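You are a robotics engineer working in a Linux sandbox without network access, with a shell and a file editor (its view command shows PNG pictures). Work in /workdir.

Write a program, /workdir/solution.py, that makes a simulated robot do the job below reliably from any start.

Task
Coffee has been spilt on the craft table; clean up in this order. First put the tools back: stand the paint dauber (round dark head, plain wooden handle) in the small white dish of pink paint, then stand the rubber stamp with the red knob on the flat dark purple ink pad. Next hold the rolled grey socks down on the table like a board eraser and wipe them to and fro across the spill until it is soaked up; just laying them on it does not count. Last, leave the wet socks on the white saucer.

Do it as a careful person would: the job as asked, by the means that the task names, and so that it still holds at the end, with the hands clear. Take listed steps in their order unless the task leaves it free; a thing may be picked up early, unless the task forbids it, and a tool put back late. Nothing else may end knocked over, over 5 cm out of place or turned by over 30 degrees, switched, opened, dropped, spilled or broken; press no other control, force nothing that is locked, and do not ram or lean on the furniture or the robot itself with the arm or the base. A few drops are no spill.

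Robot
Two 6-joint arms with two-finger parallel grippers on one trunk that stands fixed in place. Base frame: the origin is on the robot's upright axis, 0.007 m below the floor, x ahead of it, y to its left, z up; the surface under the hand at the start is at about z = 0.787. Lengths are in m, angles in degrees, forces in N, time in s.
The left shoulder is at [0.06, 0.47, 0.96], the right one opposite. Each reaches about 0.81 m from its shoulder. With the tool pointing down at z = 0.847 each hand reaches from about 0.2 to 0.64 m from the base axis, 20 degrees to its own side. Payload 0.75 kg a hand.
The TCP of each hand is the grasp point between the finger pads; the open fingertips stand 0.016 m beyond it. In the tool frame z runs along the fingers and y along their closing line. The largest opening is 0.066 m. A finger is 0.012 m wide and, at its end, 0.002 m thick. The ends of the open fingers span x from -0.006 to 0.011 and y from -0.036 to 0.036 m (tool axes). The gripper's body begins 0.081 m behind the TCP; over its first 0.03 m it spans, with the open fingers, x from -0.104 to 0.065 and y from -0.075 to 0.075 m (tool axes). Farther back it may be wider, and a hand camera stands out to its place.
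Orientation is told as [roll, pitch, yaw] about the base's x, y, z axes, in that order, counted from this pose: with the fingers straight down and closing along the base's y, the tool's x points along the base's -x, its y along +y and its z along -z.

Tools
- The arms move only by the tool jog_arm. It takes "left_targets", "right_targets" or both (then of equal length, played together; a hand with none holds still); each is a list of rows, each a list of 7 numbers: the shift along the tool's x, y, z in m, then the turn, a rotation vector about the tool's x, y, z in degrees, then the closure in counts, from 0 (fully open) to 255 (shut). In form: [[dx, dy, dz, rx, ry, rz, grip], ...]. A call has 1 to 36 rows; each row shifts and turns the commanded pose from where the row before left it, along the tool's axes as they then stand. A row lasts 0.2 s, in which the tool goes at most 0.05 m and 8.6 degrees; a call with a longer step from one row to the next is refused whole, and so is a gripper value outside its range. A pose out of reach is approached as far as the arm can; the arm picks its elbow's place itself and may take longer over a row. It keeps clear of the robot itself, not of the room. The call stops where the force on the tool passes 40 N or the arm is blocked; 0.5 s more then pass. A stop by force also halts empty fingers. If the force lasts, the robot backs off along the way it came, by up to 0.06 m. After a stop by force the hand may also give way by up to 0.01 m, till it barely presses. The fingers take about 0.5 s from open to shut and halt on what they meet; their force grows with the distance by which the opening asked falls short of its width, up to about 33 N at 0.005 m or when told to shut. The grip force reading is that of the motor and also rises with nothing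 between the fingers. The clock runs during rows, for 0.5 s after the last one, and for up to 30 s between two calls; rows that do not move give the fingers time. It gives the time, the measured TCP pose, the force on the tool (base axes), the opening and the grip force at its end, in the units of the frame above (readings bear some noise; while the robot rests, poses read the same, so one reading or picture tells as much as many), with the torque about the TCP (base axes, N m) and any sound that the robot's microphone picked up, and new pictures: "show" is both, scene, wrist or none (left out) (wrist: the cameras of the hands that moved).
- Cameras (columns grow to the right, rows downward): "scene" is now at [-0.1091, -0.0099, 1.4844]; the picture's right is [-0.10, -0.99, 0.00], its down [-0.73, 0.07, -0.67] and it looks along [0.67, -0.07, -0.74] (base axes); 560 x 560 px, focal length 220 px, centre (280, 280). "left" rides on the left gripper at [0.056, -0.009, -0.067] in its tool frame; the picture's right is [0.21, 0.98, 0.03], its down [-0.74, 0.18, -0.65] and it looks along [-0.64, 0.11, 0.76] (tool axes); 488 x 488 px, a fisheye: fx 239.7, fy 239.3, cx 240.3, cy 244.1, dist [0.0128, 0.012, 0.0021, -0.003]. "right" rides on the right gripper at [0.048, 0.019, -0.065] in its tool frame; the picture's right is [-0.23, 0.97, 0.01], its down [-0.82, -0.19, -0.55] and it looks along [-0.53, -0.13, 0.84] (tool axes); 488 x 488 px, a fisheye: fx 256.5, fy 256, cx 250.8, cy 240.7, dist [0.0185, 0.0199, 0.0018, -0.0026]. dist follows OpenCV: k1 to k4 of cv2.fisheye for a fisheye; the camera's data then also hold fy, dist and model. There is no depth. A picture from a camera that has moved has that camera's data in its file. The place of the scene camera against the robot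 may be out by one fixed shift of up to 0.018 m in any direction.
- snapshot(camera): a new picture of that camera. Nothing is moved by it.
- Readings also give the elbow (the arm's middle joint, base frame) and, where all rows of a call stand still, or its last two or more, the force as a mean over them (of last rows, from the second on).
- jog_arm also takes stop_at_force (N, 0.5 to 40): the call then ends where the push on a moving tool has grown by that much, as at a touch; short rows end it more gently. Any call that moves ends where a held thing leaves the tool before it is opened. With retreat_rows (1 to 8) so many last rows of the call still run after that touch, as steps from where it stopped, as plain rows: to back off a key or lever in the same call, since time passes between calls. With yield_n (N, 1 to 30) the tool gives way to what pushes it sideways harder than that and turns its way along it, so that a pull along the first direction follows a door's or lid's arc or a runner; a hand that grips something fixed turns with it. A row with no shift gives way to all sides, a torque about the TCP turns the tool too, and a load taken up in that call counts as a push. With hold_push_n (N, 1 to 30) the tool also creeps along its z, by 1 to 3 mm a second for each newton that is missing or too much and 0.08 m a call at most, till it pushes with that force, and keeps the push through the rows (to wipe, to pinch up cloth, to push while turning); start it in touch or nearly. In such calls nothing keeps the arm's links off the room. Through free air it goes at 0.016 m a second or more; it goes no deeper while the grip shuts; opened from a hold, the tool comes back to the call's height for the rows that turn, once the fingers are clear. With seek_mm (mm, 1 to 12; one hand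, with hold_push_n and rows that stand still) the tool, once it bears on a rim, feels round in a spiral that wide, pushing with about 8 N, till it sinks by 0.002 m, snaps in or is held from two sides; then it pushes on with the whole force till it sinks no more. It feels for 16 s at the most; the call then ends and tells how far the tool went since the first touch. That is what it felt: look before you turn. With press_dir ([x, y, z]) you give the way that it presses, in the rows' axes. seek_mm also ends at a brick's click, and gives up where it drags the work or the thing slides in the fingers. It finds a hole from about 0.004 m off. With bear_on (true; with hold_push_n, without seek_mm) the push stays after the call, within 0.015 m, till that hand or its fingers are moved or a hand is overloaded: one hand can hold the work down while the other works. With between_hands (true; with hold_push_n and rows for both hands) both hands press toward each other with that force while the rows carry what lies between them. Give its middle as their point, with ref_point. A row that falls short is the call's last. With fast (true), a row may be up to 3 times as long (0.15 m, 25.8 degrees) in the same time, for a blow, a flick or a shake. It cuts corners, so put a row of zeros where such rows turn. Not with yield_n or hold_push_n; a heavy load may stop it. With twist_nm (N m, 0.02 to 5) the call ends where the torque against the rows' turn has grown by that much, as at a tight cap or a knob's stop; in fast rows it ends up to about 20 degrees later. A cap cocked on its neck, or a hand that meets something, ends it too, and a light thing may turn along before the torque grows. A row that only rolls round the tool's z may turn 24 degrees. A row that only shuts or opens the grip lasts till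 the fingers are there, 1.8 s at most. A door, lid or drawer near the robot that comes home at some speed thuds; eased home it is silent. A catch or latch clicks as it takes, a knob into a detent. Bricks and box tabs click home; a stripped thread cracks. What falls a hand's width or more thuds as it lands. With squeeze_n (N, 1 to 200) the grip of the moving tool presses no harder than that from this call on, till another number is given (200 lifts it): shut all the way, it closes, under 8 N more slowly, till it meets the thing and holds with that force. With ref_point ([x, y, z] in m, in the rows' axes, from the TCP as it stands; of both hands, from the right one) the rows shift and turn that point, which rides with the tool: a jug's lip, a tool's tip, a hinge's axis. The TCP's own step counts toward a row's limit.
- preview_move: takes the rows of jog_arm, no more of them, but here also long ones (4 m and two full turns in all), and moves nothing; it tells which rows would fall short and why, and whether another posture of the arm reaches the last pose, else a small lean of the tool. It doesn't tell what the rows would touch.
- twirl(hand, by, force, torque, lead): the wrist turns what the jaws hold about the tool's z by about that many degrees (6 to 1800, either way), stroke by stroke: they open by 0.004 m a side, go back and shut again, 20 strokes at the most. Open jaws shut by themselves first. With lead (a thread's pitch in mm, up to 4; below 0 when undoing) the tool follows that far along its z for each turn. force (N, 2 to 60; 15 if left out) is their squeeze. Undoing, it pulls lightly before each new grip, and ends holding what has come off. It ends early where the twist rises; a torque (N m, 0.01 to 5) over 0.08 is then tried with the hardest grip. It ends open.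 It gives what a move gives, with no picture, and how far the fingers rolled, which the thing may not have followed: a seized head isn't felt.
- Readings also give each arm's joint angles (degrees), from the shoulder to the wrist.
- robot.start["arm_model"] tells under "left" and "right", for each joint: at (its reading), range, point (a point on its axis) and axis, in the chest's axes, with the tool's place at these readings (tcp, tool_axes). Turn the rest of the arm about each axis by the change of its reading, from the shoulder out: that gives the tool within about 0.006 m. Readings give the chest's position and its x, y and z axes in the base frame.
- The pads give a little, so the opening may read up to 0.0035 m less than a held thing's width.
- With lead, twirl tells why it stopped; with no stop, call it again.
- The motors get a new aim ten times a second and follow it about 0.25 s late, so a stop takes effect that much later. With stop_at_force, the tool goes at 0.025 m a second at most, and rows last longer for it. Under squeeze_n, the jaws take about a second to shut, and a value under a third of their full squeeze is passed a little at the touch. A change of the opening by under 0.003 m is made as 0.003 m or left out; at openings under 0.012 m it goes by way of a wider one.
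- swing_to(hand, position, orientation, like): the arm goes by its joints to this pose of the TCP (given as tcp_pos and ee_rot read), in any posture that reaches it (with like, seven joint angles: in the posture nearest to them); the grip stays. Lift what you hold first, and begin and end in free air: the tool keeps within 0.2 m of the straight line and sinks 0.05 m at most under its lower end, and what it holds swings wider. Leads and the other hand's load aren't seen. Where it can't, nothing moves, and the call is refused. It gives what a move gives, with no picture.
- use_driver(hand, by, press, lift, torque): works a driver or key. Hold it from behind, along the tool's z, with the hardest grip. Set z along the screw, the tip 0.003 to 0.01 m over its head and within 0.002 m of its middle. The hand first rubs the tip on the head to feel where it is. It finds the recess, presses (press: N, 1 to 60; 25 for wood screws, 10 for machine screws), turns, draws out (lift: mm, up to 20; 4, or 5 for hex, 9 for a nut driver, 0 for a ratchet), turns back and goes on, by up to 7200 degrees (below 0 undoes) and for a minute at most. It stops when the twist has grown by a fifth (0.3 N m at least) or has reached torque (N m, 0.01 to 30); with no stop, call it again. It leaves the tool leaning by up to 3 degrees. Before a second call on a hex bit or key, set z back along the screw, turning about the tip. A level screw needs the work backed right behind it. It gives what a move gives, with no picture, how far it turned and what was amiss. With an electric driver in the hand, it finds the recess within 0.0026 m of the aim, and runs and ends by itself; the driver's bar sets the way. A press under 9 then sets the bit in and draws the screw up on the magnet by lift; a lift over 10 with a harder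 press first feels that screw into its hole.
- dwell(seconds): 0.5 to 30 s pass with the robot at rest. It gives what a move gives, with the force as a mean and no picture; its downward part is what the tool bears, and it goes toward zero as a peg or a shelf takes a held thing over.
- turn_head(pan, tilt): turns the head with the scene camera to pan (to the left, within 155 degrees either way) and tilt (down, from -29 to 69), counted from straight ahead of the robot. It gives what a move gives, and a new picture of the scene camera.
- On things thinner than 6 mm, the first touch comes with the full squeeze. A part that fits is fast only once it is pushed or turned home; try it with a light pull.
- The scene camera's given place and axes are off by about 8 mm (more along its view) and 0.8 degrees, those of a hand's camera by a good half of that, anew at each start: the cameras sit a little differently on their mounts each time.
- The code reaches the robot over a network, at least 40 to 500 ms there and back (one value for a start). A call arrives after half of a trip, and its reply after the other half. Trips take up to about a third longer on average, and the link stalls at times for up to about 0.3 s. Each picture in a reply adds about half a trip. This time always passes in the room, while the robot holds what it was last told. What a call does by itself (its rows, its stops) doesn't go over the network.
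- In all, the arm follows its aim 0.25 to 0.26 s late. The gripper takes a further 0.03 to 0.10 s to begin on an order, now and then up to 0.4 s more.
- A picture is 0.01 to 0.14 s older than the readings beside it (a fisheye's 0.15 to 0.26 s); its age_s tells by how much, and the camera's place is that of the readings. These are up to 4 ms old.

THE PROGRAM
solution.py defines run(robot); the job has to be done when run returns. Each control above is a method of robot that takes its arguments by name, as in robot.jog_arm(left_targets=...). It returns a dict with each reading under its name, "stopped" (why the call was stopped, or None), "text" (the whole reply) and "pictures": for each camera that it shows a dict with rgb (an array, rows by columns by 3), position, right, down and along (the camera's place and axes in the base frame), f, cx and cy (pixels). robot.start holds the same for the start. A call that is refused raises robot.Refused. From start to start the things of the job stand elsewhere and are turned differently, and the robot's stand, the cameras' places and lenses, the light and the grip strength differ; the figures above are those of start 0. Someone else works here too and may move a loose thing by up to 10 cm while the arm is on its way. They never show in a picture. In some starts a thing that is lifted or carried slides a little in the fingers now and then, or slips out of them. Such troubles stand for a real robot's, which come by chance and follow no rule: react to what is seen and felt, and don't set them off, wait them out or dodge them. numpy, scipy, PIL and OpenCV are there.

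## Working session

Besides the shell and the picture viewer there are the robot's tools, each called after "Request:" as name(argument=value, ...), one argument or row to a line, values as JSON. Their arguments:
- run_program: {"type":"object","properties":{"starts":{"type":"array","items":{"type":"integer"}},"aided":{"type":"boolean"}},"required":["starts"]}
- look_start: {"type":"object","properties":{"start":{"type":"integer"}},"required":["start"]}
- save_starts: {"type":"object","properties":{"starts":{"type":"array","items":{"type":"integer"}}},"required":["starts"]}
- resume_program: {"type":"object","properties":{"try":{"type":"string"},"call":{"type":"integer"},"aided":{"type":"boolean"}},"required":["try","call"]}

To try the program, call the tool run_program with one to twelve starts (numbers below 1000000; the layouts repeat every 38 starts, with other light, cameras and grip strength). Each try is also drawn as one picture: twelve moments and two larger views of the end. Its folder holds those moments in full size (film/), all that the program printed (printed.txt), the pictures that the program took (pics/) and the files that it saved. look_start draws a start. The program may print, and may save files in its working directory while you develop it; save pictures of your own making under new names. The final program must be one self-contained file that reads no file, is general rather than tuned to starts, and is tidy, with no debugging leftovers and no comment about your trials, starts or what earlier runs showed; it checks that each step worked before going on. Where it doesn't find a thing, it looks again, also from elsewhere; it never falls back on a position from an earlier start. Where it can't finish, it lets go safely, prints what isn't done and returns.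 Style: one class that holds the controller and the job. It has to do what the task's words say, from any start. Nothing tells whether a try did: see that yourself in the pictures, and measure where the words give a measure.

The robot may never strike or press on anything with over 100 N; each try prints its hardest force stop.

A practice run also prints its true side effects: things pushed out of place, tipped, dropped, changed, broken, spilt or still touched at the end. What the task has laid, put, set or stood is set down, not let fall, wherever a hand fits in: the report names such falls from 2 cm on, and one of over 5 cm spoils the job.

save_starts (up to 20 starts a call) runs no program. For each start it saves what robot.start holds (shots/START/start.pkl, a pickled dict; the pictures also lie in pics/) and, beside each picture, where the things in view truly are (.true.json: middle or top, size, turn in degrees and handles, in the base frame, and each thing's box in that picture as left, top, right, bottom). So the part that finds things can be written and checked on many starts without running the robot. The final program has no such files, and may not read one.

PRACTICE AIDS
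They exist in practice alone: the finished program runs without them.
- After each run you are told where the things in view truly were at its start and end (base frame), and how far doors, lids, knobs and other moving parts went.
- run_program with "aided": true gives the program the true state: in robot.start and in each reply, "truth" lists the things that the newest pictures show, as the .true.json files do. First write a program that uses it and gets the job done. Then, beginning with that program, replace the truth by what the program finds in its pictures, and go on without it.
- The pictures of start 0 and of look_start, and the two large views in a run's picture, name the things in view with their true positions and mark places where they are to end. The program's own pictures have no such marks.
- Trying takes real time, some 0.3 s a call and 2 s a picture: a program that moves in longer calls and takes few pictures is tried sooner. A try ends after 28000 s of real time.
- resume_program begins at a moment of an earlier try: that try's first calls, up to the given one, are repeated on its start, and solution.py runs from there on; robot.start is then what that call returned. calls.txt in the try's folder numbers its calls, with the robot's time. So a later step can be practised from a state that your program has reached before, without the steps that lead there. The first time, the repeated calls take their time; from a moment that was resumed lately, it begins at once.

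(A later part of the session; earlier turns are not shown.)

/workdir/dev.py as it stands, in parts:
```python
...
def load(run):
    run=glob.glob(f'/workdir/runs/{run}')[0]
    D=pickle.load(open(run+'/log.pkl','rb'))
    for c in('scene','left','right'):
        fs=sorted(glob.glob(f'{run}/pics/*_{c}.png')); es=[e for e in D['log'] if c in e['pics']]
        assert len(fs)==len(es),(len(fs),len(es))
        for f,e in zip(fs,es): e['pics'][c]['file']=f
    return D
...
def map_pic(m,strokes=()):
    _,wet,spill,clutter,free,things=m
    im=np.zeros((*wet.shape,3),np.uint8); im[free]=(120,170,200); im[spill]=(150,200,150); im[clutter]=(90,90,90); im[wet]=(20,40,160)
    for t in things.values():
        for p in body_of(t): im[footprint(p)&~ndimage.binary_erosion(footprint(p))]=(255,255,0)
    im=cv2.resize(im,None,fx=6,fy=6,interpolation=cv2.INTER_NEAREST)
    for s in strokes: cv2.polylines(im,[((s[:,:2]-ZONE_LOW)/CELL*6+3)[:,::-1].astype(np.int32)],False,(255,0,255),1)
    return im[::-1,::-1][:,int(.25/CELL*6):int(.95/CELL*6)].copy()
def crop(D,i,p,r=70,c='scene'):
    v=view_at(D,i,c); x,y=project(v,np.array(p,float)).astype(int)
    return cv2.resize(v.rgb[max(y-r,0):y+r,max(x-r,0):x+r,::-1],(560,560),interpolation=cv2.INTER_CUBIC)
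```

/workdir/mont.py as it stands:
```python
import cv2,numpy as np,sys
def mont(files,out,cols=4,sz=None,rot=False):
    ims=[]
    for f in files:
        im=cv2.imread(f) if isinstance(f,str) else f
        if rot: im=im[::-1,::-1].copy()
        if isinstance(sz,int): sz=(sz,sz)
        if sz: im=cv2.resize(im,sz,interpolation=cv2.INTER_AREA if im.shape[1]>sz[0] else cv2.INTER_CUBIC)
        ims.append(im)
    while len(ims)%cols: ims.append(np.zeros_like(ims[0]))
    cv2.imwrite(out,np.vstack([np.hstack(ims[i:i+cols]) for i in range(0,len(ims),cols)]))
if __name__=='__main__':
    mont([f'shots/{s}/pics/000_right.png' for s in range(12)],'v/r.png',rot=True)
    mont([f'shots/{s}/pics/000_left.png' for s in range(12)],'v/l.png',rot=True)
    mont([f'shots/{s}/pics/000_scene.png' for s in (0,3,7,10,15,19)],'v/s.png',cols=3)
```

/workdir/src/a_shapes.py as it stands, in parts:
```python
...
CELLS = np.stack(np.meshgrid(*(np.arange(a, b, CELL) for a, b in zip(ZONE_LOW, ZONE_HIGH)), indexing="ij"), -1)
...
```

```bash
cd /workdir && cat src/d_job.py | sed -n 1,430p
```

```text
# ---------------------------------------------------------------- the controller and the job

RELAY_COST = 2.5
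ATTEMPTS = 10
CARRY_GAP, PASSING_GAP = 0.038, 0.026
FEW_DROPS = 0.02
# For each round of wiping: how far the socks keep from other things, and the share of the spill left that warrants it.
WIPE_ROUNDS = ((0.018, 0.005), (0.016, 0.002), (0.01, FEW_DROPS), (0.004, 0.05))
OPEN, SHUT = 0, 255
ROWS_A_CALL = 36


class TableCleaner:
    """Drives the robot through the job. A step that fails raises RuntimeError and is tried anew after a fresh look."""

    def __init__(self, robot):
        self.robot = robot
        self.reading = robot.start
        self.arms = {hand: SimpleNamespace(grip=OPEN, bias=-SAG, mount=np.zeros(3)) for hand in SIDES}
        for hand in SIDES:
            self.take_up_pose(hand)
        self.gains = {}
        self.things = {}
        self.lost = set(SHAPES)
        self.misses = {name: [] for name in SHAPES}
        self.shifts = {}
        self.held, self.tried_grips = None, []
        self.handled, self.at_home = set(), set()
        self.wet, self.spill, self.clutter, self.free = np.zeros((4, *CELLS.shape[:2]), bool)
        self.wiping_begun = False
        self.wiping_rounds = dict.fromkeys(SIDES, 0)

    # ------------------------------------------------------------ moving

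    def tcp(self, hand):
        return np.array(self.reading[f"{hand}_tcp_pos"]), turn("xyz", self.reading[f"{hand}_ee_rot"]) @ DOWN

    def pose(self, hand):
        return np.r_[self.tcp(hand)[0], self.arms[hand].goal[3:]]

    def opening(self, hand):
        return self.reading[f"{hand}_opening"]

    def holds(self, hand):
        return self.held is not None and self.held.hand == hand

    def take_up_pose(self, hand):
        """Go on from where the arm is read to be, which is its command at the start and after a stop."""
        arm = self.arms[hand]
        tcp, tool = self.tcp(hand)
        heading = wrap(bearing(tool[:, 1]) - 90 - bearing(tcp - SHOULDERS[hand])) + bearing(tcp - SHOULDERS[hand])
        fingers = tool[:, 2] @ turn("z", heading)
        arm.goal = np.r_[tcp, heading, np.degrees(np.arctan2(fingers[0], -fingers[2]))]
        arm.aim, arm.play = (tcp, tool), np.zeros(3)

    def rows_to(self, hand, pose):
        arm = self.arms[hand]
        old_tcp, tool = arm.aim
        arm.aim = with_lead(hand, within_wrist_range(hand, pose), arm.bias + FRICTION * arm.play)
        shift, rotation = arm.aim[0] - old_tcp, spin_of(tool.T @ arm.aim[1])
        count = int(max(length(shift) / 0.049, np.degrees(length(rotation)) / 8.5)) + 1
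        shift, rotation = shift / count @ tool, rotation / count
        return [[*(shift @ spin(row * rotation)).tolist(), *np.degrees(rotation).tolist(), arm.grip] for row in range(count)]

    def jog(self, hand, rows, show="none"):
        while rows:
            batch, rows = rows[:ROWS_A_CALL], rows[ROWS_A_CALL:]
            self.reading = self.robot.jog_arm(**{f"{hand}_targets": batch}, show="none" if rows else show)
            stopped = self.reading["stopped"] or ("out of reach" in self.reading["text"] and "the arm could not take a pose")
            if stopped:
                self.take_up_pose(hand)
            if self.holds(hand) and self.opening(hand) < SHAPES[self.held.name].grip_width[0]:
                self.let_go()
                raise RuntimeError("it slipped out of the fingers")
            if stopped or not rows and length(self.tcp(hand)[0] - self.arms[hand].aim[0]) > 0.045:
                raise RuntimeError(stopped or "the hand was held up on its way")
        return self.reading.get("pictures")

    def rest(self, hand, rows, show="none"):
        return self.jog(hand, [[0, 0, 0, 0, 0, 0, self.arms[hand].grip]] * rows, show)

    def follow(self, hand, start, poses, show="none"):
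        """Play one pose a row, with each joint's command led by its friction in the way that it turns."""
        arm = self.arms[hand]
        rows = []
        for pose, turned in zip(poses, np.diff(arm_angles(hand, np.array([start, *poses])), axis=0)):
            arm.play = np.clip(arm.play + np.clip(turned / 0.1, -1, 1), -1, 1)
            rows += self.rows_to(hand, pose)
        arm.goal = np.array(poses[-1])
        return self.jog(hand, rows + [[0, 0, 0, 0, 0, 0, arm.grip]] * (0 if show == "none" else 2), show)

    def travel(self, hand, poses, show):
        """Follow poses through free air, and learn from where the arm comes to rest."""
        pictures = self.follow(hand, self.pose(hand), poses, show)
        missing = arm_angles(hand, poses[-1]) - arm_angles(hand, self.pose(hand))
        self.arms[hand].bias = np.clip(self.arms[hand].bias + 0.7 * missing, -SAG - 1.2, -SAG + 1.2)
        return pictures

    def move(self, hand, *goals, stride=0.02, show="none"):
        stops = [self.pose(hand), *goals]
        return self.travel(hand, np.vstack([eased(hand, a, b, stride) for a, b in zip(stops, stops[1:])]), show)

    @staticmethod
    def check_reach(hand, pose):
        if length(wrist_of(hand, pose)) > LONGEST_STRETCH - 0.002:
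            raise RuntimeError("the place is further off than planned")

    def lower_to_touch(self, hand, pose):
        """Come down on `pose` in small steps until the held thing bears; friction stalls the arm too, but only briefly."""
        self.check_reach(hand, pose)
        arm, gap = self.arms[hand], CARRY_GAP - 0.008
        self.follow(hand, self.pose(hand), eased(hand, self.pose(hand), pose + gap * RISE, 0.01))
        stalls = 0
        for rise in np.arange(gap - 0.004, -0.035, -0.004):
            before = self.pose(hand)[2]
            self.follow(hand, arm.goal, [pose + (rise + 0.002) * RISE, pose + rise * RISE])
            height, push = self.pose(hand)[2], self.reading[f"{hand}_ft_force"][2]
            stalls = stalls + 1 if before - height < 0.002 else 0
            if stalls and push > 14 or height - arm.goal[2] > 0.0045 and stalls >= (1 if height < pose[2] + 0.004 else 3):
                return
        raise RuntimeError("nothing bore it where it was to be set down")

    def set_grip(self, hand, grip):
        self.arms[hand].grip = grip
        self.rest(hand, 3)

    def let_go(self):
        """Open the holding hand; the thing is next looked for where the hand had it."""
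        hand, thing = self.held.hand, self.held_thing()
        self.enter(hand, thing)
        self.held = None
        self.set_grip(hand, OPEN)

    def park(self, hand):
        """Take an empty hand up and out of the scene camera's way."""
        arm = self.arms[hand]
        goal = np.array([0.33, SHOULDERS[hand][1], 1.05, 0, 0])
        if arm.grip == SHUT:
            self.set_grip(hand, OPEN)
        if length(arm.goal - goal) > 0.01:
            pose = self.pose(hand)
            self.move(hand, drawn_back(pose, max(ROUGH_TABLE_Z + 0.15 - pose[2], 0)), goal, stride=0.03)
        if arm.grip != OPEN:
            self.set_grip(hand, OPEN)

    def carry(self, goal, show="none"):
        """Take the held thing to a pose low over the table, round tall things where that saves lifting it over them."""
        hand, name = self.held.hand, self.held.name
        start, shift = self.pose(hand), self.shift(hand, goal)
        tops = ROUGH_TABLE_Z + shift[2] + np.maximum(ndimage.maximum_filter(self.heights(name), 9) + PASSING_GAP, CARRY_GAP)
        load = np.vstack(body_of(self.held))
        routes = []
        for bulge in (0, -0.04, -0.08, -0.12, 0.04, 0.08, 0.12):
            way = np.vstack([start, eased(hand, start, goal, 0.016, bulge)])
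            points = np.concatenate([hand_points(way, self.opening(hand)).reshape(len(way), -1, 3),
                                     way[:, None, :3] + load @ tool_axes(way).swapaxes(1, 2)], 1)
            needed = way[:, 2] + (lookup(tops, points - shift) - points[..., 2]).max(1)
            needed[[0, -1]] = np.maximum(needed, way[:, 2])[[0, -1]]
            rows_apart = np.abs(np.subtract.outer(range(len(way)), range(len(way))))
            way[:, 2] = (needed - CLIMB * np.maximum(rows_apart - 1, 0)).max(1)
            unfit = ramp(wrist_bend(hand, way)[:, 0], 0.16, -0.5) + ramp(length(wrist_of(hand, way)), LONGEST_STRETCH, 0.62)
            routes.append((way[:, 2].mean() + 0.03 * edge_risk(way).mean() + 0.05 * abs(bulge) + 3 * unfit.max(), way))
        way = min(routes, key=lambda route: route[0])[1]
        if way[0, 2] > start[2] + 0.004:
            self.move(hand, way[0], stride=0.012)
        descent = eased(hand, way[-1], goal, 0.012) if way[-1, 2] > goal[2] + 0.001 else way[:0]
        return self.travel(hand, np.vstack([way[1:], descent]), show)

    # ------------------------------------------------------------ looking

    def shift(self, hand, place):
        """What to add to a place on the scene camera's map to get the place at which a hand finds it."""
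        if not self.shifts:
            return np.zeros(3)
        weights = [(1 if by == hand else 0.1) / (0.05 + length(at[:2] - place[:2])) ** 2
                   for (by, _), (at, _) in self.shifts.items()]
        return np.average([shift for _, shift in self.shifts.values()], axis=0, weights=weights)

    def held_thing(self):
        tcp, tool = self.tcp(self.held.hand)
        return thing_at(self.held.name, tcp + tool @ self.held.foot, tool @ self.held.axes)

    def hold(self, hand, thing):
        """Note how a thing sits in the hand, and with which tilt and on which point (its sole) it is to be set down."""
        tcp, tool = self.tcp(hand)
        tilt, lean = upright_tilt(thing, tool)
        sole, corners = thing.foot, np.vstack(body_of(thing))
        if lean > SELF_RIGHTING + 4:
            tilt, sole = self.pose(hand)[4], at_height(corners.mean(0), corners[:, 2].min())
        self.held = thing_at(thing.name, (thing.foot - tcp) @ tool, tool.T @ thing.axes)
        vars(self.held).update(hand=hand, tilt=tilt, sole=(sole - tcp) @ tool, stands=sole is thing.foot)

    def enter(self, hand, thing):
        """Put a thing on the map, as a hand has found it."""
        foot = thing.foot - self.shift(hand, thing.foot)
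        upright = thing_at(thing.name, at_height(foot, ROUGH_TABLE_Z), turn("z", bearing(thing.axes[:, 0])))
        self.things[thing.name] = thing_at(thing.name, foot, thing.axes) if has_fallen(thing) else upright
        self.lost.discard(thing.name)

    def view(self, camera, pictures=None):
        """A camera's picture, ready for finding things, with the robot itself blanked out."""
        picture = (pictures or self.robot.snapshot(camera=camera)["pictures"])[camera]
        if camera not in self.gains:
            self.gains[camera] = white_balance(np.asarray(picture["rgb"], np.uint8))
        if camera == "scene":
            view = make_view(picture, self.gains[camera], 0)
            parts = [part for hand in SIDES for part in arm_parts(hand, self.reading[f"{hand}_elbow"], *self.tcp(hand))]
            hide_before_table(view)
            view.hidden |= silhouette(view, parts + (body_of(self.held_thing()) if self.held else []), 7)
        else:
            tcp, tool = self.tcp(camera)
            view = make_view(picture, self.gains[camera], tool @ self.arms[camera].mount)
            finger = np.vstack([FINGER, FINGER_ROOT]) + (0, self.opening(camera) / 2, 0)
            view.hidden |= silhouette(view, [tcp + finger * (1, side, 1) @ tool.T for side in (1, -1)], 2)
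        view.hidden |= meet_level(view, view.rays, STAND_TOP)[..., 0] < STAND_EDGE
        return view

    def calibrate(self, hand):
        """Find the hand camera's true place and its colour cast, with the open fingers seen against the room."""
        pictures = self.robot.start["pictures"]
        picture = pictures[hand] if hand in pictures else self.robot.snapshot(camera=hand)["pictures"][hand]
        self.gains[hand] = white_balance(np.asarray(picture["rgb"], np.uint8))
        mount, contrast = mount_error(picture, *self.tcp(hand))
        if contrast > 0.3:
            self.arms[hand].mount = mount

    def level_of(self, name):
        return ROUGH_TABLE_Z + (SHAPES[SHAPES[name].home].seat if name in self.at_home else 0)

    def update_things(self, view):
        """Enter what the scene camera shows in the map; tell for each thing if it is there, moved, gone or hidden."""
        states = {name: "gone" for name in SHAPES if not self.held or name != self.held.name}
        for look in (self.confirm, self.seek):
            for name in [name for name, state in states.items() if state == "gone"]:
                states[name] = look(view, name)
                if states[name] != "gone" and name in self.at_home:
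                    hide_behind(view, self.things[name], SHAPES[name].home, 1)
                elif states[name] != "gone":
                    view.hidden |= silhouette(view, body_of(self.things[name]), 1)
        return states

    def confirm(self, view, name):
        if name in self.lost:
            return "gone"
        old = thing_at(name, at_height(self.things[name].foot, self.level_of(name)), self.things[name].axes)
        hidden = view.hidden[silhouette(view, [point_of(old, part) for part in SHAPES[name].coloured])]
        if hidden.sum() >= 0.4 * hidden.size or has_fallen(old):
            return "hidden"
        thing = fit(view, old)
        if thing.match < GOOD_MATCH or length(thing.foot - old.foot) > (0.04 if name in self.at_home else 0.02):
            return "gone"
        self.things[name] = thing
        return "there"

    def seek(self, view, name):
        """Look for a thing about its last place, or anywhere if it has none; what stands in it hides much of it."""
        allowed = sum((around(miss, 0.03) for miss in self.misses[name]), np.zeros(self.free.shape)) < 2
        expected, least_in_view = None, 0.6
        if name in self.things:
            allowed &= around(self.things[name].foot, 0.17) & (distance_from(self.free) < SHAPES[name].extent + 0.02)
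            for guest in (guest for guest in self.at_home - self.lost if SHAPES[guest].home == name):
                expected = thing_at(name, at_height(self.things[guest].foot, ROUGH_TABLE_Z), self.things[name].axes)
                least_in_view = 0.3
        thing = find(view, name, self.level_of(name), allowed, expected)
        if not thing or thing.in_view < least_in_view or thing.match < SURE_MATCH or not lookup(allowed, thing.foot[None])[0]:
            return "gone"
        self.things[name] = thing
        self.lost.discard(name)
        return "moved"

    def update_table(self, view):
        """Map where the table is wet, free or cluttered; what is hidden stays as it was last seen."""
        seen = from_above(view, np.ones(view.hidden.shape), ROUGH_TABLE_Z) > 0.99
        coffee, bare = (from_above(view, mask, ROUGH_TABLE_Z) > 0.5 for mask in (view.masks["coffee"], view.bare))
        if not self.wiping_begun:
            self.spill = ndimage.binary_fill_holes(largest_patch(ndimage.binary_opening(coffee | self.wet & ~seen, iterations=2)))
        self.wet = np.where(seen, coffee, self.wet) & (distance_from(self.spill) < 0.025)
        self.clutter = ndimage.binary_opening(np.where(seen, ~bare, self.clutter), iterations=2) & ~self.spill
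        self.free = ndimage.binary_closing(np.where(seen, bare, self.free))

    def draw_aside(self, hand):
        """Hold a thing out of the scene camera's way, over a free part of the table on its hand's side."""
        middle = CELLS[self.spill].mean(0)[1] if self.spill.any() else 0
        self.carry(self.resting_pose((0.4, middle + 0.29 * SIDES[hand])) + CARRY_GAP * RISE)

    def survey(self):
        """Clear the view and map the table; things that are not found are searched for from elsewhere."""
        for hand in sorted(SIDES, key=self.holds):
            self.draw_aside(hand) if self.holds(hand) else self.park(hand)
        for pan in (None, None, 0, -25, 15):
            view = self.view("scene", None if pan is None else self.robot.turn_head(pan=pan, tilt=50)["pictures"])
            self.lost |= {name for name, state in self.update_things(view).items() if state == "gone"}
            self.update_table(view)
            if len(self.things) == len(SHAPES) and self.spill.any():
                break
        for name in sorted(self.lost):
            self.search_with_hands(name)
        self.at_home = {name for name in self.at_home if self.is_over_home(name)}

    def is_over_home(self, name):
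        home = SHAPES[name].home
        if self.lost & {name, home} or has_fallen(self.things[name]):
            return False
        return length((self.things[name].foot - self.things[home].foot)[:2]) < SHAPES[home].leeway + 0.01

    def search_with_hands(self, name):
        """Look down on the table from place after place, beginning where the thing was last seen."""
        def look_at(place, radius, beyond):
            view = self.view(hand, self.move(hand, lookout(hand, place, beyond), stride=0.03, show="wrist"))
            thing = find_any_way_up(view, name, ROUGH_TABLE_Z + self.shift(hand, place)[2], around(place, radius))
            return thing if thing and thing.match > GOOD_MATCH else None

        last = self.things[name].foot[:2] if name in self.things else np.array([0.42, -0.1])
        places = [np.array([x, y]) for x in (0.33, 0.52) for y in np.arange(-0.6, 0.5, 0.15)]
        for place in [last, *sorted(places, key=lambda place: length(place - last))[:6 if name in self.things else None]]:
            hand = other_hand(self.held.hand) if self.held else nearer_hand(place)
            if not self.held:
                self.park(other_hand(hand))
            elif hand != nearer_hand(place):
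                continue
            glimpse = look_at(place, 0.2, -0.02)
            found = glimpse and look_at(point_of(glimpse, SHAPES[name].centre), 0.08, 0.05)
            if found and found.in_view > 0.7:
                self.enter(hand, found)
                break
        else:
            self.things.pop(name, None)
        for hand in SIDES:
            if not self.holds(hand):
                self.park(hand)

    def place_of(self, name):
        if name in self.lost:
            raise LookupError(f"the {name} was not found")
        return self.things[name]

    def check_unmoved(self, pictures):
        """Make sure that the plan still fits the table; the names of the things that are seen in their places."""
        states = self.update_things(self.view("scene", pictures))
        for name, state in states.items():
            if state == "moved":
                raise RuntimeError(f"the {name} has moved")
        return {name for name, state in states.items() if state == "there"}

    def sight(self, hand, view, name, unmoved):
        """Find a mapped thing with a hand's camera, and note how far off the map is there."""
        mapped = self.place_of(name)
        shift = self.shift(hand, mapped.foot)
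        expected = thing_at(name, mapped.foot + shift, mapped.axes)
        thing = find_any_way_up(view, name, ROUGH_TABLE_Z + shift[2], around(expected.foot, 0.1), expected)
        if not thing or thing.match < GOOD_MATCH or has_fallen(thing) and name not in self.handled:
            self.misses[name].append(mapped.foot)
            self.lost.add(name)
            raise RuntimeError(f"the hand's camera does not show the {name} where it was expected")
        surprise = length(thing.foot - expected.foot)
        doubted_before = any(length(miss - mapped.foot) < 0.01 for miss in self.misses[name])
        if has_fallen(mapped) or has_fallen(thing):
            self.enter(hand, thing)
            if thing.axes[:, 2] @ mapped.axes[:, 2] < 0.92 or surprise > 0.035:
                raise RuntimeError(f"the {name} lies differently than was thought")
        elif self.shifts and surprise < 0.035 or name in unmoved or doubted_before:
            self.shifts[hand, name] = mapped.foot, thing.foot - mapped.foot
        else:
            self.misses[name].append(mapped.foot)
            raise RuntimeError(f"the {name} may have moved")
        return thing

    @staticmethod
    def sight_again(view, thing):
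        """Find a thing anew; a much poorer fit at about the same place only confirms it, for like colours lie behind it."""
        again = refit(view, thing)
        moved = length(again.foot - thing.foot)
        if again.match < (0.5 if has_fallen(thing) else GOOD_MATCH) or moved > 0.035:
            raise RuntimeError(f"the {thing.name} is no longer where it was")
        return thing if again.match < thing.match - (0.03 if has_fallen(thing) else 0.08) and moved < 0.02 else again

    def check_hold(self, view):
        """See if the held tool has slid in the fingers; like colours behind it can blur its outline, so doubt a small gain."""
        before = fit(view, self.held_thing(), stages=())
        fits = [fit(view, thing_at(before.name, point_of(before, -slide * UP), before.axes)) for slide in (0, 0.012, 0.024)]
        now = max(fits, key=lambda thing: thing.match - 2 * length(thing.foot - before.foot))
        if now.match > min(CLEAN_MATCH, max(before.match + 0.12, GOOD_MATCH)):
            self.hold(self.held.hand, now)

    # ------------------------------------------------------------ planning

    def heights(self, *without):
        """How high things stand on each cell of the map."""
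        heights = 0.035 * self.clutter
        heights[CELLS[..., 0] + self.shift(None, np.array([STAND_EDGE, 0]))[0] < STAND_EDGE] = STAND_TOP - ROUGH_TABLE_Z
        for name, thing in self.things.items():
            for part in body_of(thing) if name not in without else []:
                heights = np.maximum(heights, footprint(part) * (part[:, 2].max() - ROUGH_TABLE_Z))
        return heights

    def room(self, *without):
        """The distance from each point over the table to the nearest thing."""
        return ndimage.distance_transform_edt(self.heights(*without)[..., None] <= np.arange(0, 0.15, CELL)) * CELL

    def grips(self, hand, name, feet, tilts, room, along=None):
        """For each foot and tilt, the cost of the best heading and its pose; `along` fixes the heading's line."""
        feet = np.atleast_2d(feet)
        shift = self.shift(hand, feet.mean(0))
        outward = bearing(feet - SHOULDERS[hand])[:, None, None]
        twists = np.arange(-75, 76, 15) if along is None else wrap(along + np.array([0, 180]) - outward)
        poses = grip_poses(name, feet[:, None, None] + shift, outward + twists, np.array(tilts)[:, None])
        costs = grip_costs(hand, poses, room, shift)
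        return costs.min(-1), np.take_along_axis(poses, costs.argmin(-1)[..., None, None], -2)[..., 0, :]

    def wet_beyond(self, hand, tilts):
        """For each tilt, the wet cells that the socks cannot reach in that hand."""
        reach = PLANNED_STRETCH + 0.015 + HAND * np.sin(np.radians(tilts))
        return length(CELLS[self.wet] - SHOULDERS[hand][:2]) > np.atleast_1d(reach)[:, None]

    def home_grips(self, hand, name, tilts, room):
        home = SHAPES[name].home
        costs, poses = self.grips(hand, name, self.place_of(home).foot + SHAPES[home].seat * UP, tilts, room)
        if name == "socks" and self.may_wipe(other_hand(hand)):
            costs = costs + 20 * (self.wet_beyond(hand, tilts).any(1) | (not self.may_wipe(hand) and not self.is_soaked_up()))
        return costs[0], poses[0]

    def free_spots(self, name, wanted):
        """Spots among the wanted cells on which a thing can wait, and a penalty for each: crowded, wet or near the edge."""
        space = distance_from(~self.free | (self.heights(name) > 0)) - (0.03 if name in TOOLS else 0.04)
        penalties = 8 * ramp(space, 0.04, 0.005) ** 2 + NEVER * (space < 0.005) + edge_risk(CELLS)
        if name in TOOLS:
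            penalties += 5 * ramp(distance_from(self.wet), 0.05, 0.02) + 2 * edge_risk(CELLS) + ramp(space, 0.08, 0.03)
        wanted = wanted & (np.indices(wanted.shape) % 4 == 0).all(0)
```

```bash
cd /workdir && cat src/d_job.py | sed -n 431,900p
```

```text
        return at_height(CELLS[wanted], ROUGH_TABLE_Z), penalties[wanted]

    def resting_pose(self, near):
        """The pose that sets the held thing on a free spot close to `near`; the socks must leave the spill in view."""
        hand, name = self.held.hand, self.held.name
        spots, penalties = self.free_spots(name, around(np.array(near), 0.25))
        shift = self.shift(hand, np.array(near))
        poses = self.easiest_poses(spots + shift)
        penalties += np.abs(poses[:, 3] - bearing(spots + shift - SHOULDERS[hand])) / 15
        if name == "socks":
            penalties += 6 * ramp(lookup(distance_from(self.spill), spots), 0.16, 0.08)
        return poses[np.argmin(penalties + grip_costs(hand, poses, self.room(name), shift) + 25 * length(spots[:, :2] - near))]

    def relay_grips(self, hand, name, tilts, room):
        """For each tilt, the best free spot at which the other hand can take the thing over: cost and pose."""
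        spots, penalties = self.free_spots(name, (np.abs(CELLS[..., 1]) < 0.22) & (CELLS[..., 0] < 0.6))
        usable = penalties < penalties.min() + 12
        spots, along = spots[usable], None if SHAPES[name].is_round else 90
        taker, few_tilts = other_hand(hand), np.arange(5, SHAPES[name].most_tilt + 1, 10)
        home = SHAPES[name].home
        onward = self.grips(taker, name, spots, few_tilts, room, along)[0]
        onward = onward + self.grips(taker, name, self.place_of(home).foot + SHAPES[home].seat * UP, few_tilts, room)[0]
        costs, poses = self.grips(hand, name, spots, tilts, room, along)
        costs = costs + (RELAY_COST + penalties[usable] + onward.min(1))[:, None]
        if name == "socks" and self.may_wipe(hand):
            costs = costs + 5 * (self.wet_beyond(hand, tilts) & self.wet_beyond(taker, 20)).any(1)
        return costs.min(0), poses[costs.argmin(0), np.arange(len(tilts))]

    def errand_options(self, hand, thing):
        """Grips on a standing thing, each with what the whole errand then costs."""
        form = SHAPES[thing.name]
        room, tilts = self.room(thing.name, form.home), np.arange(0, form.most_tilt + 1, 5)
        costs, poses = self.grips(hand, thing.name, thing.foot, tilts, room, None if form.is_round else bearing(thing.axes[:, 0]))
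        fair = costs[0] < min(costs.min() + 8, NEVER)
        if fair.any():
            onward = [plan(hand, thing.name, tilts[fair], room)[0] for plan in (self.home_grips, self.relay_grips)]
            yield from zip(costs[0, fair] + np.min(onward, 0), poses[0, fair])

    def righting_options(self, hand, thing):
        """Grips on a fallen tool, with their costs; those with which it can only be laid elsewhere cost more."""
        shift, outward = self.shift(hand, thing.foot), bearing(thing.foot - SHOULDERS[hand])
        thing, room = thing_at(thing.name, thing.foot + shift, thing.axes), self.room(thing.name)
        for end, askew, tilt in product((0, 180), (0, -35, 35, -50, 50), range(-35, 31, 5)):
            pose = grip_on(thing, outward + wrap(bearing(thing.axes[:, 2]) + end + askew - outward), tilt)
            lean = upright_tilt(thing, tool_axes(pose))[1]
            cost = grip_costs(hand, pose, room, shift, SHAPES[thing.name].grip_width[1] + NARROW_PLAY) + 3 * ramp(tilt, 10, 30)
            yield cost + (0.15 * lean if lean <= SELF_RIGHTING else 10 + abs(askew) / 5), pose

    def plan_pick(self, name):
        """The hand and the pose with which the thing is best taken; grips like those that have failed cost more."""
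        def failures(pose):
            return sum((np.abs(pose - tried) < (0.03, 0.03, 0.03, 20, 12)).all() for tried in self.tried_grips)

        thing = self.place_of(name)
        options = self.righting_options if has_fallen(thing) else self.errand_options
        cost, pose, hand = min(((*option, hand) for hand in SIDES for option in options(hand, thing)),
                               key=lambda option: option[0] + 3 * failures(option[1]), default=(NEVER, None, None))
        if cost >= NEVER:
            raise LookupError("no way was found to reach it or its place")
        return hand, pose

    def plan_strokes(self, margin):
        """Lines of poses that wipe what this hand can reach, keeping the socks `margin` away from other things."""
        hand = self.held.hand
        shift = self.shift(hand, CELLS[self.spill].mean(0))

        def poses_at(places):
            return self.easiest_poses(at_height(places, ROUGH_TABLE_Z) + shift)

        near = distance_from(self.wet) < 0.09
        poses = poses_at(CELLS[near])
        standing = self.heights("socks") > 0
        gaps = distance_from(standing) - distance_from(~standing)
        socks = poses[:, None, :3] + np.vstack(body_of(self.held)) @ tool_axes(poses).swapaxes(1, 2)
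        hand_room = lookup(self.room("socks"), hand_points(poses, self.opening(hand)) - shift + 0.003 * UP).min((1, 2))
        clearance, feasible = np.zeros(near.shape), (strain(hand, poses) < NEVER) & (hand_room > 0.01)
        clearance[near] = feasible * np.minimum(lookup(gaps, socks - shift).min(1), 0.03)
        allowed = clearance > margin
        if not allowed.any():
            return []
        distance, nearest = ndimage.distance_transform_edt(~allowed, CELL, return_indices=True)
        wet = self.wet & (distance < 0.045)
        groups, count = ndimage.label(distance_from(wet) < 0.025)
        strokes = []
        for group in range(1, count + 1):
            line = wiping_lanes(CELLS[wet & (groups == group)], (SHOULDERS[hand] - shift)[:2])
            cells = tuple(np.clip(np.round((line - ZONE_LOW) / CELL).astype(int), 0, np.array(wet.shape) - 1).T)
            line = np.where(allowed[cells][:, None], line, CELLS[nearest[0][cells], nearest[1][cells]])
            for piece in np.split(line, 1 + np.flatnonzero(length(np.diff(line, axis=0)) > 0.045)):
                if length(np.ptp(piece, axis=0)) > 0.015:
                    lead_in = piece[lookup(clearance, piece[:8]).round(3).argmax():0:-1]
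                    strokes.append(poses_at(in_strides([*lead_in, *piece])))
        return strokes

    def holding_poses(self, places, headings):
        """The poses in which the held thing rests on the given places."""
        poses = np.stack(np.broadcast_arrays(*np.moveaxis(places, -1, 0), headings, self.held.tilt), -1)
        poses[..., :3] -= tool_axes(poses) @ self.held.sole
        return poses

    def easiest_poses(self, places):
        """Holding poses that head straight out from the shoulder, or as little aside as the wrist needs."""
        hand, places = self.held.hand, places[:, None]
        twists = np.arange(0 if self.held.stands else 70, 136, 5)
        poses = self.holding_poses(places, bearing(places - SHOULDERS[hand]) + SIDES[hand] * twists)
        return poses[np.arange(len(poses)), np.argmin(strain(hand, poses) + twists / 80, 1)]

    # ------------------------------------------------------------ the steps

    def approach(self, hand, name, pose):
        self.park(other_hand(hand))
        pictures = self.move(hand, pose + 0.04 * RISE, pose, stride=0.03, show="both")
        return self.sight(hand, self.view(hand, pictures), name, self.check_unmoved(pictures))

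    def pick(self, name):
        """Steer the fingers round a thing by the hand's camera and take it."""
        form = SHAPES[name]
        if not self.shifts:
            hand = nearer_hand(self.place_of(name).foot)
            self.approach(hand, name, lookout(hand, self.place_of(name).foot))
        hand, pose = self.plan_pick(name)
        thing = self.approach(hand, name, drawn_back(pose, 0.08))

        def goal_at(rise):
            goal = grip_on(thing, *pose[3:])
            goal[2] = max(goal[2], ROUGH_TABLE_Z + self.shift(hand, goal)[2] + 0.003)
            return drawn_back(goal, rise)

        self.check_reach(hand, goal_at(0))
        self.handled.add(name)
        self.tried_grips.append(pose)
        for rise, tolerance in ((0.04, 0.005), (0.028 if has_fallen(thing) else 0, 0.004 if name in TOOLS else 0.012)):
            for _ in range(4):
                thing = self.sight_again(self.view(hand, self.move(hand, goal_at(rise), stride=0.012, show="wrist")), thing)
                if length((goal_at(rise) - self.pose(hand))[:3] * (1, 1, 0.7)) < tolerance:
                    break
        if has_fallen(thing):
            self.set_grip(hand, round(SHUT * (1 - (form.grip_width[1] + NARROW_PLAY) / (2 * OPEN_HALF))))
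            self.follow(hand, self.pose(hand), eased(hand, self.pose(hand), goal_at(0), 0.006))
            self.follow(hand, goal_at(0), [goal_at(0) + np.clip(goal_at(0) - self.pose(hand), 0.005 * RISE - 0.007, 0.007)])
        off_middle = self.tcp(hand)[0] - goal_at(0)[:3]
        self.set_grip(hand, SHUT)
        if not form.grip_width[0] < self.opening(hand) < form.grip_width[1]:
            raise RuntimeError("the fingers did not close on it")
        closing_line = self.tcp(hand)[1][:, 1]
        self.hold(hand, thing_at(name, thing.foot + closing_line * (off_middle @ closing_line), thing.axes))
        if name in TOOLS and not has_fallen(thing):
            self.lift()
        self.tried_grips = []

    def lift(self):
        """Lift a standing tool a little; if it slides in the fingers, stand it down again for a fresh grip."""
        hand, foot, pose = self.held.hand, self.held_thing().foot, self.pose(self.held.hand)
        view = self.view(hand, self.move(hand, pose + CARRY_GAP * RISE, stride=0.012, show="wrist"))
        height = self.held_thing().foot[2]
        self.check_hold(view)
        if self.held_thing().foot[2] < height - 0.009 and len(self.tried_grips) < 3:
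            self.set_down(self.holding_poses(foot, pose[3]))
            raise RuntimeError("it slid in the fingers")

    def set_down(self, pose):
        """Lower the held thing until it bears, open the hand and draw it back; the pictures from there."""
        hand = self.held.hand
        self.lower_to_touch(hand, pose)
        self.follow(hand, self.pose(hand), [self.pose(hand)])
        self.let_go()
        return self.move(hand, drawn_back(self.pose(hand), 0.07), stride=0.012, show="wrist")

    def put_at(self, place, heading):
        hand, name = self.held.hand, self.held.name
        pictures = self.carry(self.holding_poses(place, heading) + CARRY_GAP * RISE, show="both")
        self.check_unmoved(pictures)
        if name in TOOLS and self.held.stands:
            self.check_hold(self.view(hand, pictures))
        self.set_down(self.holding_poses(place, heading))

    def put_by(self):
        """Set the held thing on a free spot in easy reach, upright if the grip allows it."""
        shoulder = SHOULDERS[self.held.hand][:2]
        pose = self.resting_pose(shoulder + 0.48 * unit(self.pose(self.held.hand)[:2] - shoulder))
        self.put_at(pose[:3] + tool_axes(pose) @ self.held.sole, pose[3])

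    def deliver(self):
        """Set the held thing down in its place, or else where it can be taken anew by a hand that gets it there."""
        hand, name = self.held.hand, self.held.name
        form, room = SHAPES[name], self.room(name, SHAPES[name].home)
        (home_cost, home_pose), (relay_cost, relay_pose) = (plan(hand, name, np.array([self.held.tilt]), room)
                                                            for plan in (self.home_grips, self.relay_grips))
        if has_fallen(self.held_thing()) or min(home_cost[0], relay_cost[0]) >= NEVER:
            return self.put_by()
        goes_home = home_cost[0] <= relay_cost[0]
        pose = home_pose[0] if goes_home else relay_pose[0]
        foot, heading = pose[:3] + tool_axes(pose) @ PINCH - form.grip_height * UP, pose[3]
        if goes_home and name in TOOLS:
            self.stand_at_home(foot, heading)
        else:
            self.put_at(foot, heading)
        if goes_home:
            self.at_home.add(name)
            self.things[name].foot = self.things[form.home].foot

    def stand_at_home(self, foot, heading):
        """Stand the held tool on the middle of its seat, as the hand's camera shows both, and see that it stays so."""
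        hand, name = self.held.hand, self.held.name
        home = SHAPES[name].home
        pictures = self.carry(drawn_back(self.holding_poses(foot, heading), 0.02) + 0.022 * RISE, show="both")
        unmoved, view = self.check_unmoved(pictures), self.view(hand, pictures)
        self.check_hold(view)
        hide_behind(view, self.held_thing(), home, 5)
        seat = self.sight(hand, view, home, unmoved)
        foot = point_of(seat, SHAPES[home].seat * UP)
        pose = self.holding_poses(foot, heading)
        self.check_reach(hand, pose)
        self.move(hand, pose + 0.032 * RISE, stride=0.012)
        view = self.view(hand, self.set_down(pose))
        tool = self.sight_again(view, thing_at(name, foot, np.eye(3)))
        hide_behind(view, tool, home, 3)
        if lean_of(tool) > 18 or length((tool.foot - self.sight_again(view, seat).foot)[:2]) > SHAPES[home].leeway:
            raise RuntimeError(f"it does not stand well on the {home}")

    def is_soaked_up(self):
        return self.wiping_begun and self.wet.sum() <= FEW_DROPS * self.spill.sum()

    def may_wipe(self, hand):
        """Whether another round is due; those close to other things wait until the other hand has had its turn."""
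        rounds = WIPE_ROUNDS[self.wiping_rounds[hand]:None if self.wiping_rounds[other_hand(hand)] else 2]
        return bool(rounds) and self.wet.sum() > rounds[0][1] * self.spill.sum()

    def wipe(self):
        """Rub the held socks over the wet places, look, and go over what is left."""
        hand = self.held.hand
        while self.may_wipe(hand):
            strokes = self.plan_strokes(WIPE_ROUNDS[self.wiping_rounds[hand]][0])
            for stroke in strokes:
                self.check_unmoved(self.carry(stroke[0] + CARRY_GAP * RISE, show="scene"))
                self.wiping_begun = True
                self.lower_to_touch(hand, stroke[0])
                lowest = self.pose(hand)[2] - 0.006
                for piece in np.array_split(stroke, len(stroke) // 24 + 1):
                    piece[:, :2] -= WIPE_SPLAY * unit(piece[:, :2] - SHOULDERS[hand][:2])
                    piece[:, 2] = max(self.pose(hand)[2], lowest) - WIPE_PRESS
                    self.follow(hand, self.arms[hand].goal, piece)
            self.wiping_rounds[hand] += 1
            if strokes:
                self.survey()

    def work(self):
        """Do the first thing that is not yet done, over and over, each time from a fresh look at the table."""
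        name, attempts = ERRANDS[0], dict.fromkeys(ERRANDS, 0)
        while attempts[name] < ATTEMPTS:
            try:
                self.survey()
                if len(self.at_home) == len(ERRANDS):
                    return
                if not self.held:
                    name = next(name for name in ERRANDS if name not in self.at_home)
                    self.pick(name)
                if name == "socks":
                    self.wipe()
                self.deliver()
            except (RuntimeError, self.robot.Refused) as setback:
                print(f"{name}: {setback}")
            except (LookupError, ValueError) as dead_end:
                print(f"{name}: {dead_end}")
                attempts[name] += ATTEMPTS // 3
            attempts[name] += 1

    def clear_hands(self):
        """Set down whatever is still held, on a free spot or else straight below, and take both hands away."""
        def set_down_here():
            self.set_down(self.pose(self.held.hand) - CARRY_GAP * RISE)

        for release in (self.put_by, set_down_here, set_down_here, self.let_go):
            with suppress(RuntimeError, self.robot.Refused):
                if self.held:
                    release()
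        for hand in SIDES:
            with suppress(RuntimeError, self.robot.Refused):
                self.park(hand)

    def run(self):
        for hand in SIDES:
            self.calibrate(hand)
        self.work()
        self.clear_hands()
        undone = [f"the {name} not on the {SHAPES[name].home}" for name in ERRANDS if name not in self.at_home]
        undone += [] if self.is_soaked_up() else ["the coffee not soaked up"]
        print("Not done: " + "; ".join(undone) if undone else "Done.")


def run(robot):
    TableCleaner(robot).run()
```

```bash
cd /workdir && ls runs | tail -8; ls runs/019_start118 runs/019_start118/pics | head -70; cat t22.py; cat runs/019_start118/trace.txt | grep -n -i "wet\|strokes\|wipe"
```

```text
018_start131
018_start134
019_start115
019_start118
019_start122
019_start126
019_start51
019_start53
runs/019_start118:
calls.txt
film
film.png
log.pkl
pics
printed.txt
solution.py
trace.txt

runs/019_start118/pics:
000_left.json
000_left.png
000_right.json
000_right.png
000_scene.json
000_scene.png
004_scene.json
004_scene.png
005_right.json
005_right.png
005_scene.json
005_scene.png
006_right.json
006_right.png
006_scene.json
006_scene.png
007_right.json
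007_right.png
008_right.json
008_right.png
011_right.json
011_right.png
012_right.json
012_right.png
012_scene.json
012_scene.png
028_right.json
028_right.png
032_scene.json
032_scene.png
033_right.json
033_right.png
033_scene.json
033_scene.png
034_right.json
034_right.png
035_right.json
035_right.png
038_right.json
038_right.png
039_right.json
039_right.png
039_scene.json
039_scene.png
055_right.json
055_right.png
059_scene.json
059_scene.png
060_right.json
060_right.png
060_scene.json
060_scene.png
061_right.json
061_right.png
062_right.json
062_right.png
063_right.json
063_right.png
067_scene.json
from dev import *
ims=[]
for run in sys.argv[1:]:
    D=load(run); M=D['maps']
    for k,m in enumerate(M):
        if len(m)==2 and m[1]:
            prev=[x for x in M[:k] if len(x)>2][-1]
            im=map_pic(prev,m[1]); cv2.putText(im,f'{run} #{m[0]}',(5,25),0,.8,(255,255,255),2); ims.append(im)
            ims.append(crop(D,prev[0],np.r_[CELLS[prev[2]].mean(0),.78],60))
mont(ims,'v/a.png',4,380)
11:  wet 1029 of 1035
53:  wet 1031 of 1034
92:  wet 1031 of 1034
105: #53 t109.1 > wipe
106:  strokes (arr(124, 5) arr(8, 5) arr(44, 5))
161:   wet 2 of 1034
181:  wet 2 of 1034
```

```bash
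cd /workdir && cat dev.py; ls runs/019_start118/pics | grep scene.png; cat > t35.py <<'E'
from dev import *
run=sys.argv[1]
D=load(run); M=D['maps']
full=[x for x in M if len(x)>2]
c=np.r_[CELLS[full[0][2]].mean(0),.78]
ims=[]
for m in full[2:]:
    ims.append(crop(D,m[0],c,45))
for k,m in enumerate(M):
    if len(m)==2 and m[1]:
        prev=[x for x in M[:k] if len(x)>2][-1]
        ims.append(map_pic(prev,m[1]))
ims.append(map_pic(full[-1],[]))
mont(ims,'v/a.png',3,500)
E
python t35.py 019_start118
```

```text
import glob,pickle,json,time,sys
from mont import mont
for f in sorted(glob.glob('/workdir/src/[a-z]_*.py')): exec(compile(open(f).read(),f,'exec'))
np.set_printoptions(precision=3,suppress=True,linewidth=200)
TN={'dauber':'paint dauber','stamp':'rubber stamp','socks':'rolled socks','dish':'dish of pink paint','pad':'ink pad','saucer':'saucer'}
def rpose(r,h): return np.array(r[h+'_tcp_pos']),turn('xyz',r[h+'_ee_rot'])@np.diag([-1.,1,-1])
def shot(s):
    d=pickle.load(open(f'/workdir/shots/{s}/start.pkl','rb')); th={}
    for c in['scene','left','right']:
        for t in json.load(open(f'/workdir/shots/{s}/pics/000_{c}.true.json'))['things']:
            if not(t['name']=='rubber stamp' and t['centre'][1]<-.6): th[t['name']]=t
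    return d,{k:th[v] for k,v in TN.items()}
def draw(view,things,txt=''):
    im=view.rgb[...,::-1].copy()
    im[view.hidden]=im[view.hidden]*.7+(60,0,0)
    for t in things:
        if t is None: continue
        F=SHAPES[t.name]
        for parts,col in[([*F.masking]+([F.window] if F.window is not None else []),(255,255,0)),(F.coloured,(0,255,0))]:
            m=silhouette(view,[point_of(t,p*t.size) for p in parts]).astype(np.uint8)
            cv2.drawContours(im,cv2.findContours(m,cv2.RETR_LIST,cv2.CHAIN_APPROX_NONE)[0],-1,col,1)
    if view.lens is not None: im=im[::-1,::-1].copy()
    cv2.putText(im,txt,(3,16),0,.55,(255,255,255),2)
    return im
def lean(t): return np.degrees(np.arccos(np.clip(t.axes[2,2],-1,1)))
class _R: Refused=KeyError
def load(run):
    run=glob.glob(f'/workdir/runs/{run}')[0]
    D=pickle.load(open(run+'/log.pkl','rb'))
    for c in('scene','left','right'):
        fs=sorted(glob.glob(f'{run}/pics/*_{c}.png')); es=[e for e in D['log'] if c in e['pics']]
        assert len(fs)==len(es),(len(fs),len(es))
        for f,e in zip(fs,es): e['pics'][c]['file']=f
    return D
def job_at(D,i):
    r=_R(); r.start=[e['r'] for e in D['log'][:i+1] if 'right_tcp_pos' in e['r']][-1]
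    j=TableCleaner(r); j.gains=D['gains']
    for h in SIDES: j.arms[h].mount=D['mounts'][h]
    return j
def view_at(D,i,c=None):
    P=D['log'][i]['pics']; c=c or [k for k in P if k!='scene'][0]
    return job_at(D,i).view(c,{c:dict(P[c],rgb=cv2.imread(P[c]['file'])[...,::-1])})
def true_at(D,i,n):
    T=D['log'][i]['truth'][TN[n]]
    return thing_at(n,[*T['centre'][:2],T['foot_top_z'][0]],turn('z',T['yaw']+90*(n=='socks')))
def map_pic(m,strokes=()):
    _,wet,spill,clutter,free,things=m
    im=np.zeros((*wet.shape,3),np.uint8); im[free]=(120,170,200); im[spill]=(150,200,150); im[clutter]=(90,90,90); im[wet]=(20,40,160)
    for t in things.values():
        for p in body_of(t): im[footprint(p)&~ndimage.binary_erosion(footprint(p))]=(255,255,0)
    im=cv2.resize(im,None,fx=6,fy=6,interpolation=cv2.INTER_NEAREST)
    for s in strokes: cv2.polylines(im,[((s[:,:2]-ZONE_LOW)/CELL*6+3)[:,::-1].astype(np.int32)],False,(255,0,255),1)
    return im[::-1,::-1][:,int(.25/CELL*6):int(.95/CELL*6)].copy()
def crop(D,i,p,r=70,c='scene'):
    v=view_at(D,i,c); x,y=project(v,np.array(p,float)).astype(int)
    return cv2.resize(v.rgb[max(y-r,0):y+r,max(x-r,0):x+r,::-1],(560,560),interpolation=cv2.INTER_CUBIC)
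000_scene.png
004_scene.png
005_scene.png
006_scene.png
012_scene.png
032_scene.png
033_scene.png
039_scene.png
059_scene.png
060_scene.png
067_scene.png
088_scene.png
102_scene.png
119_scene.png
120_scene.png
134_scene.png
```

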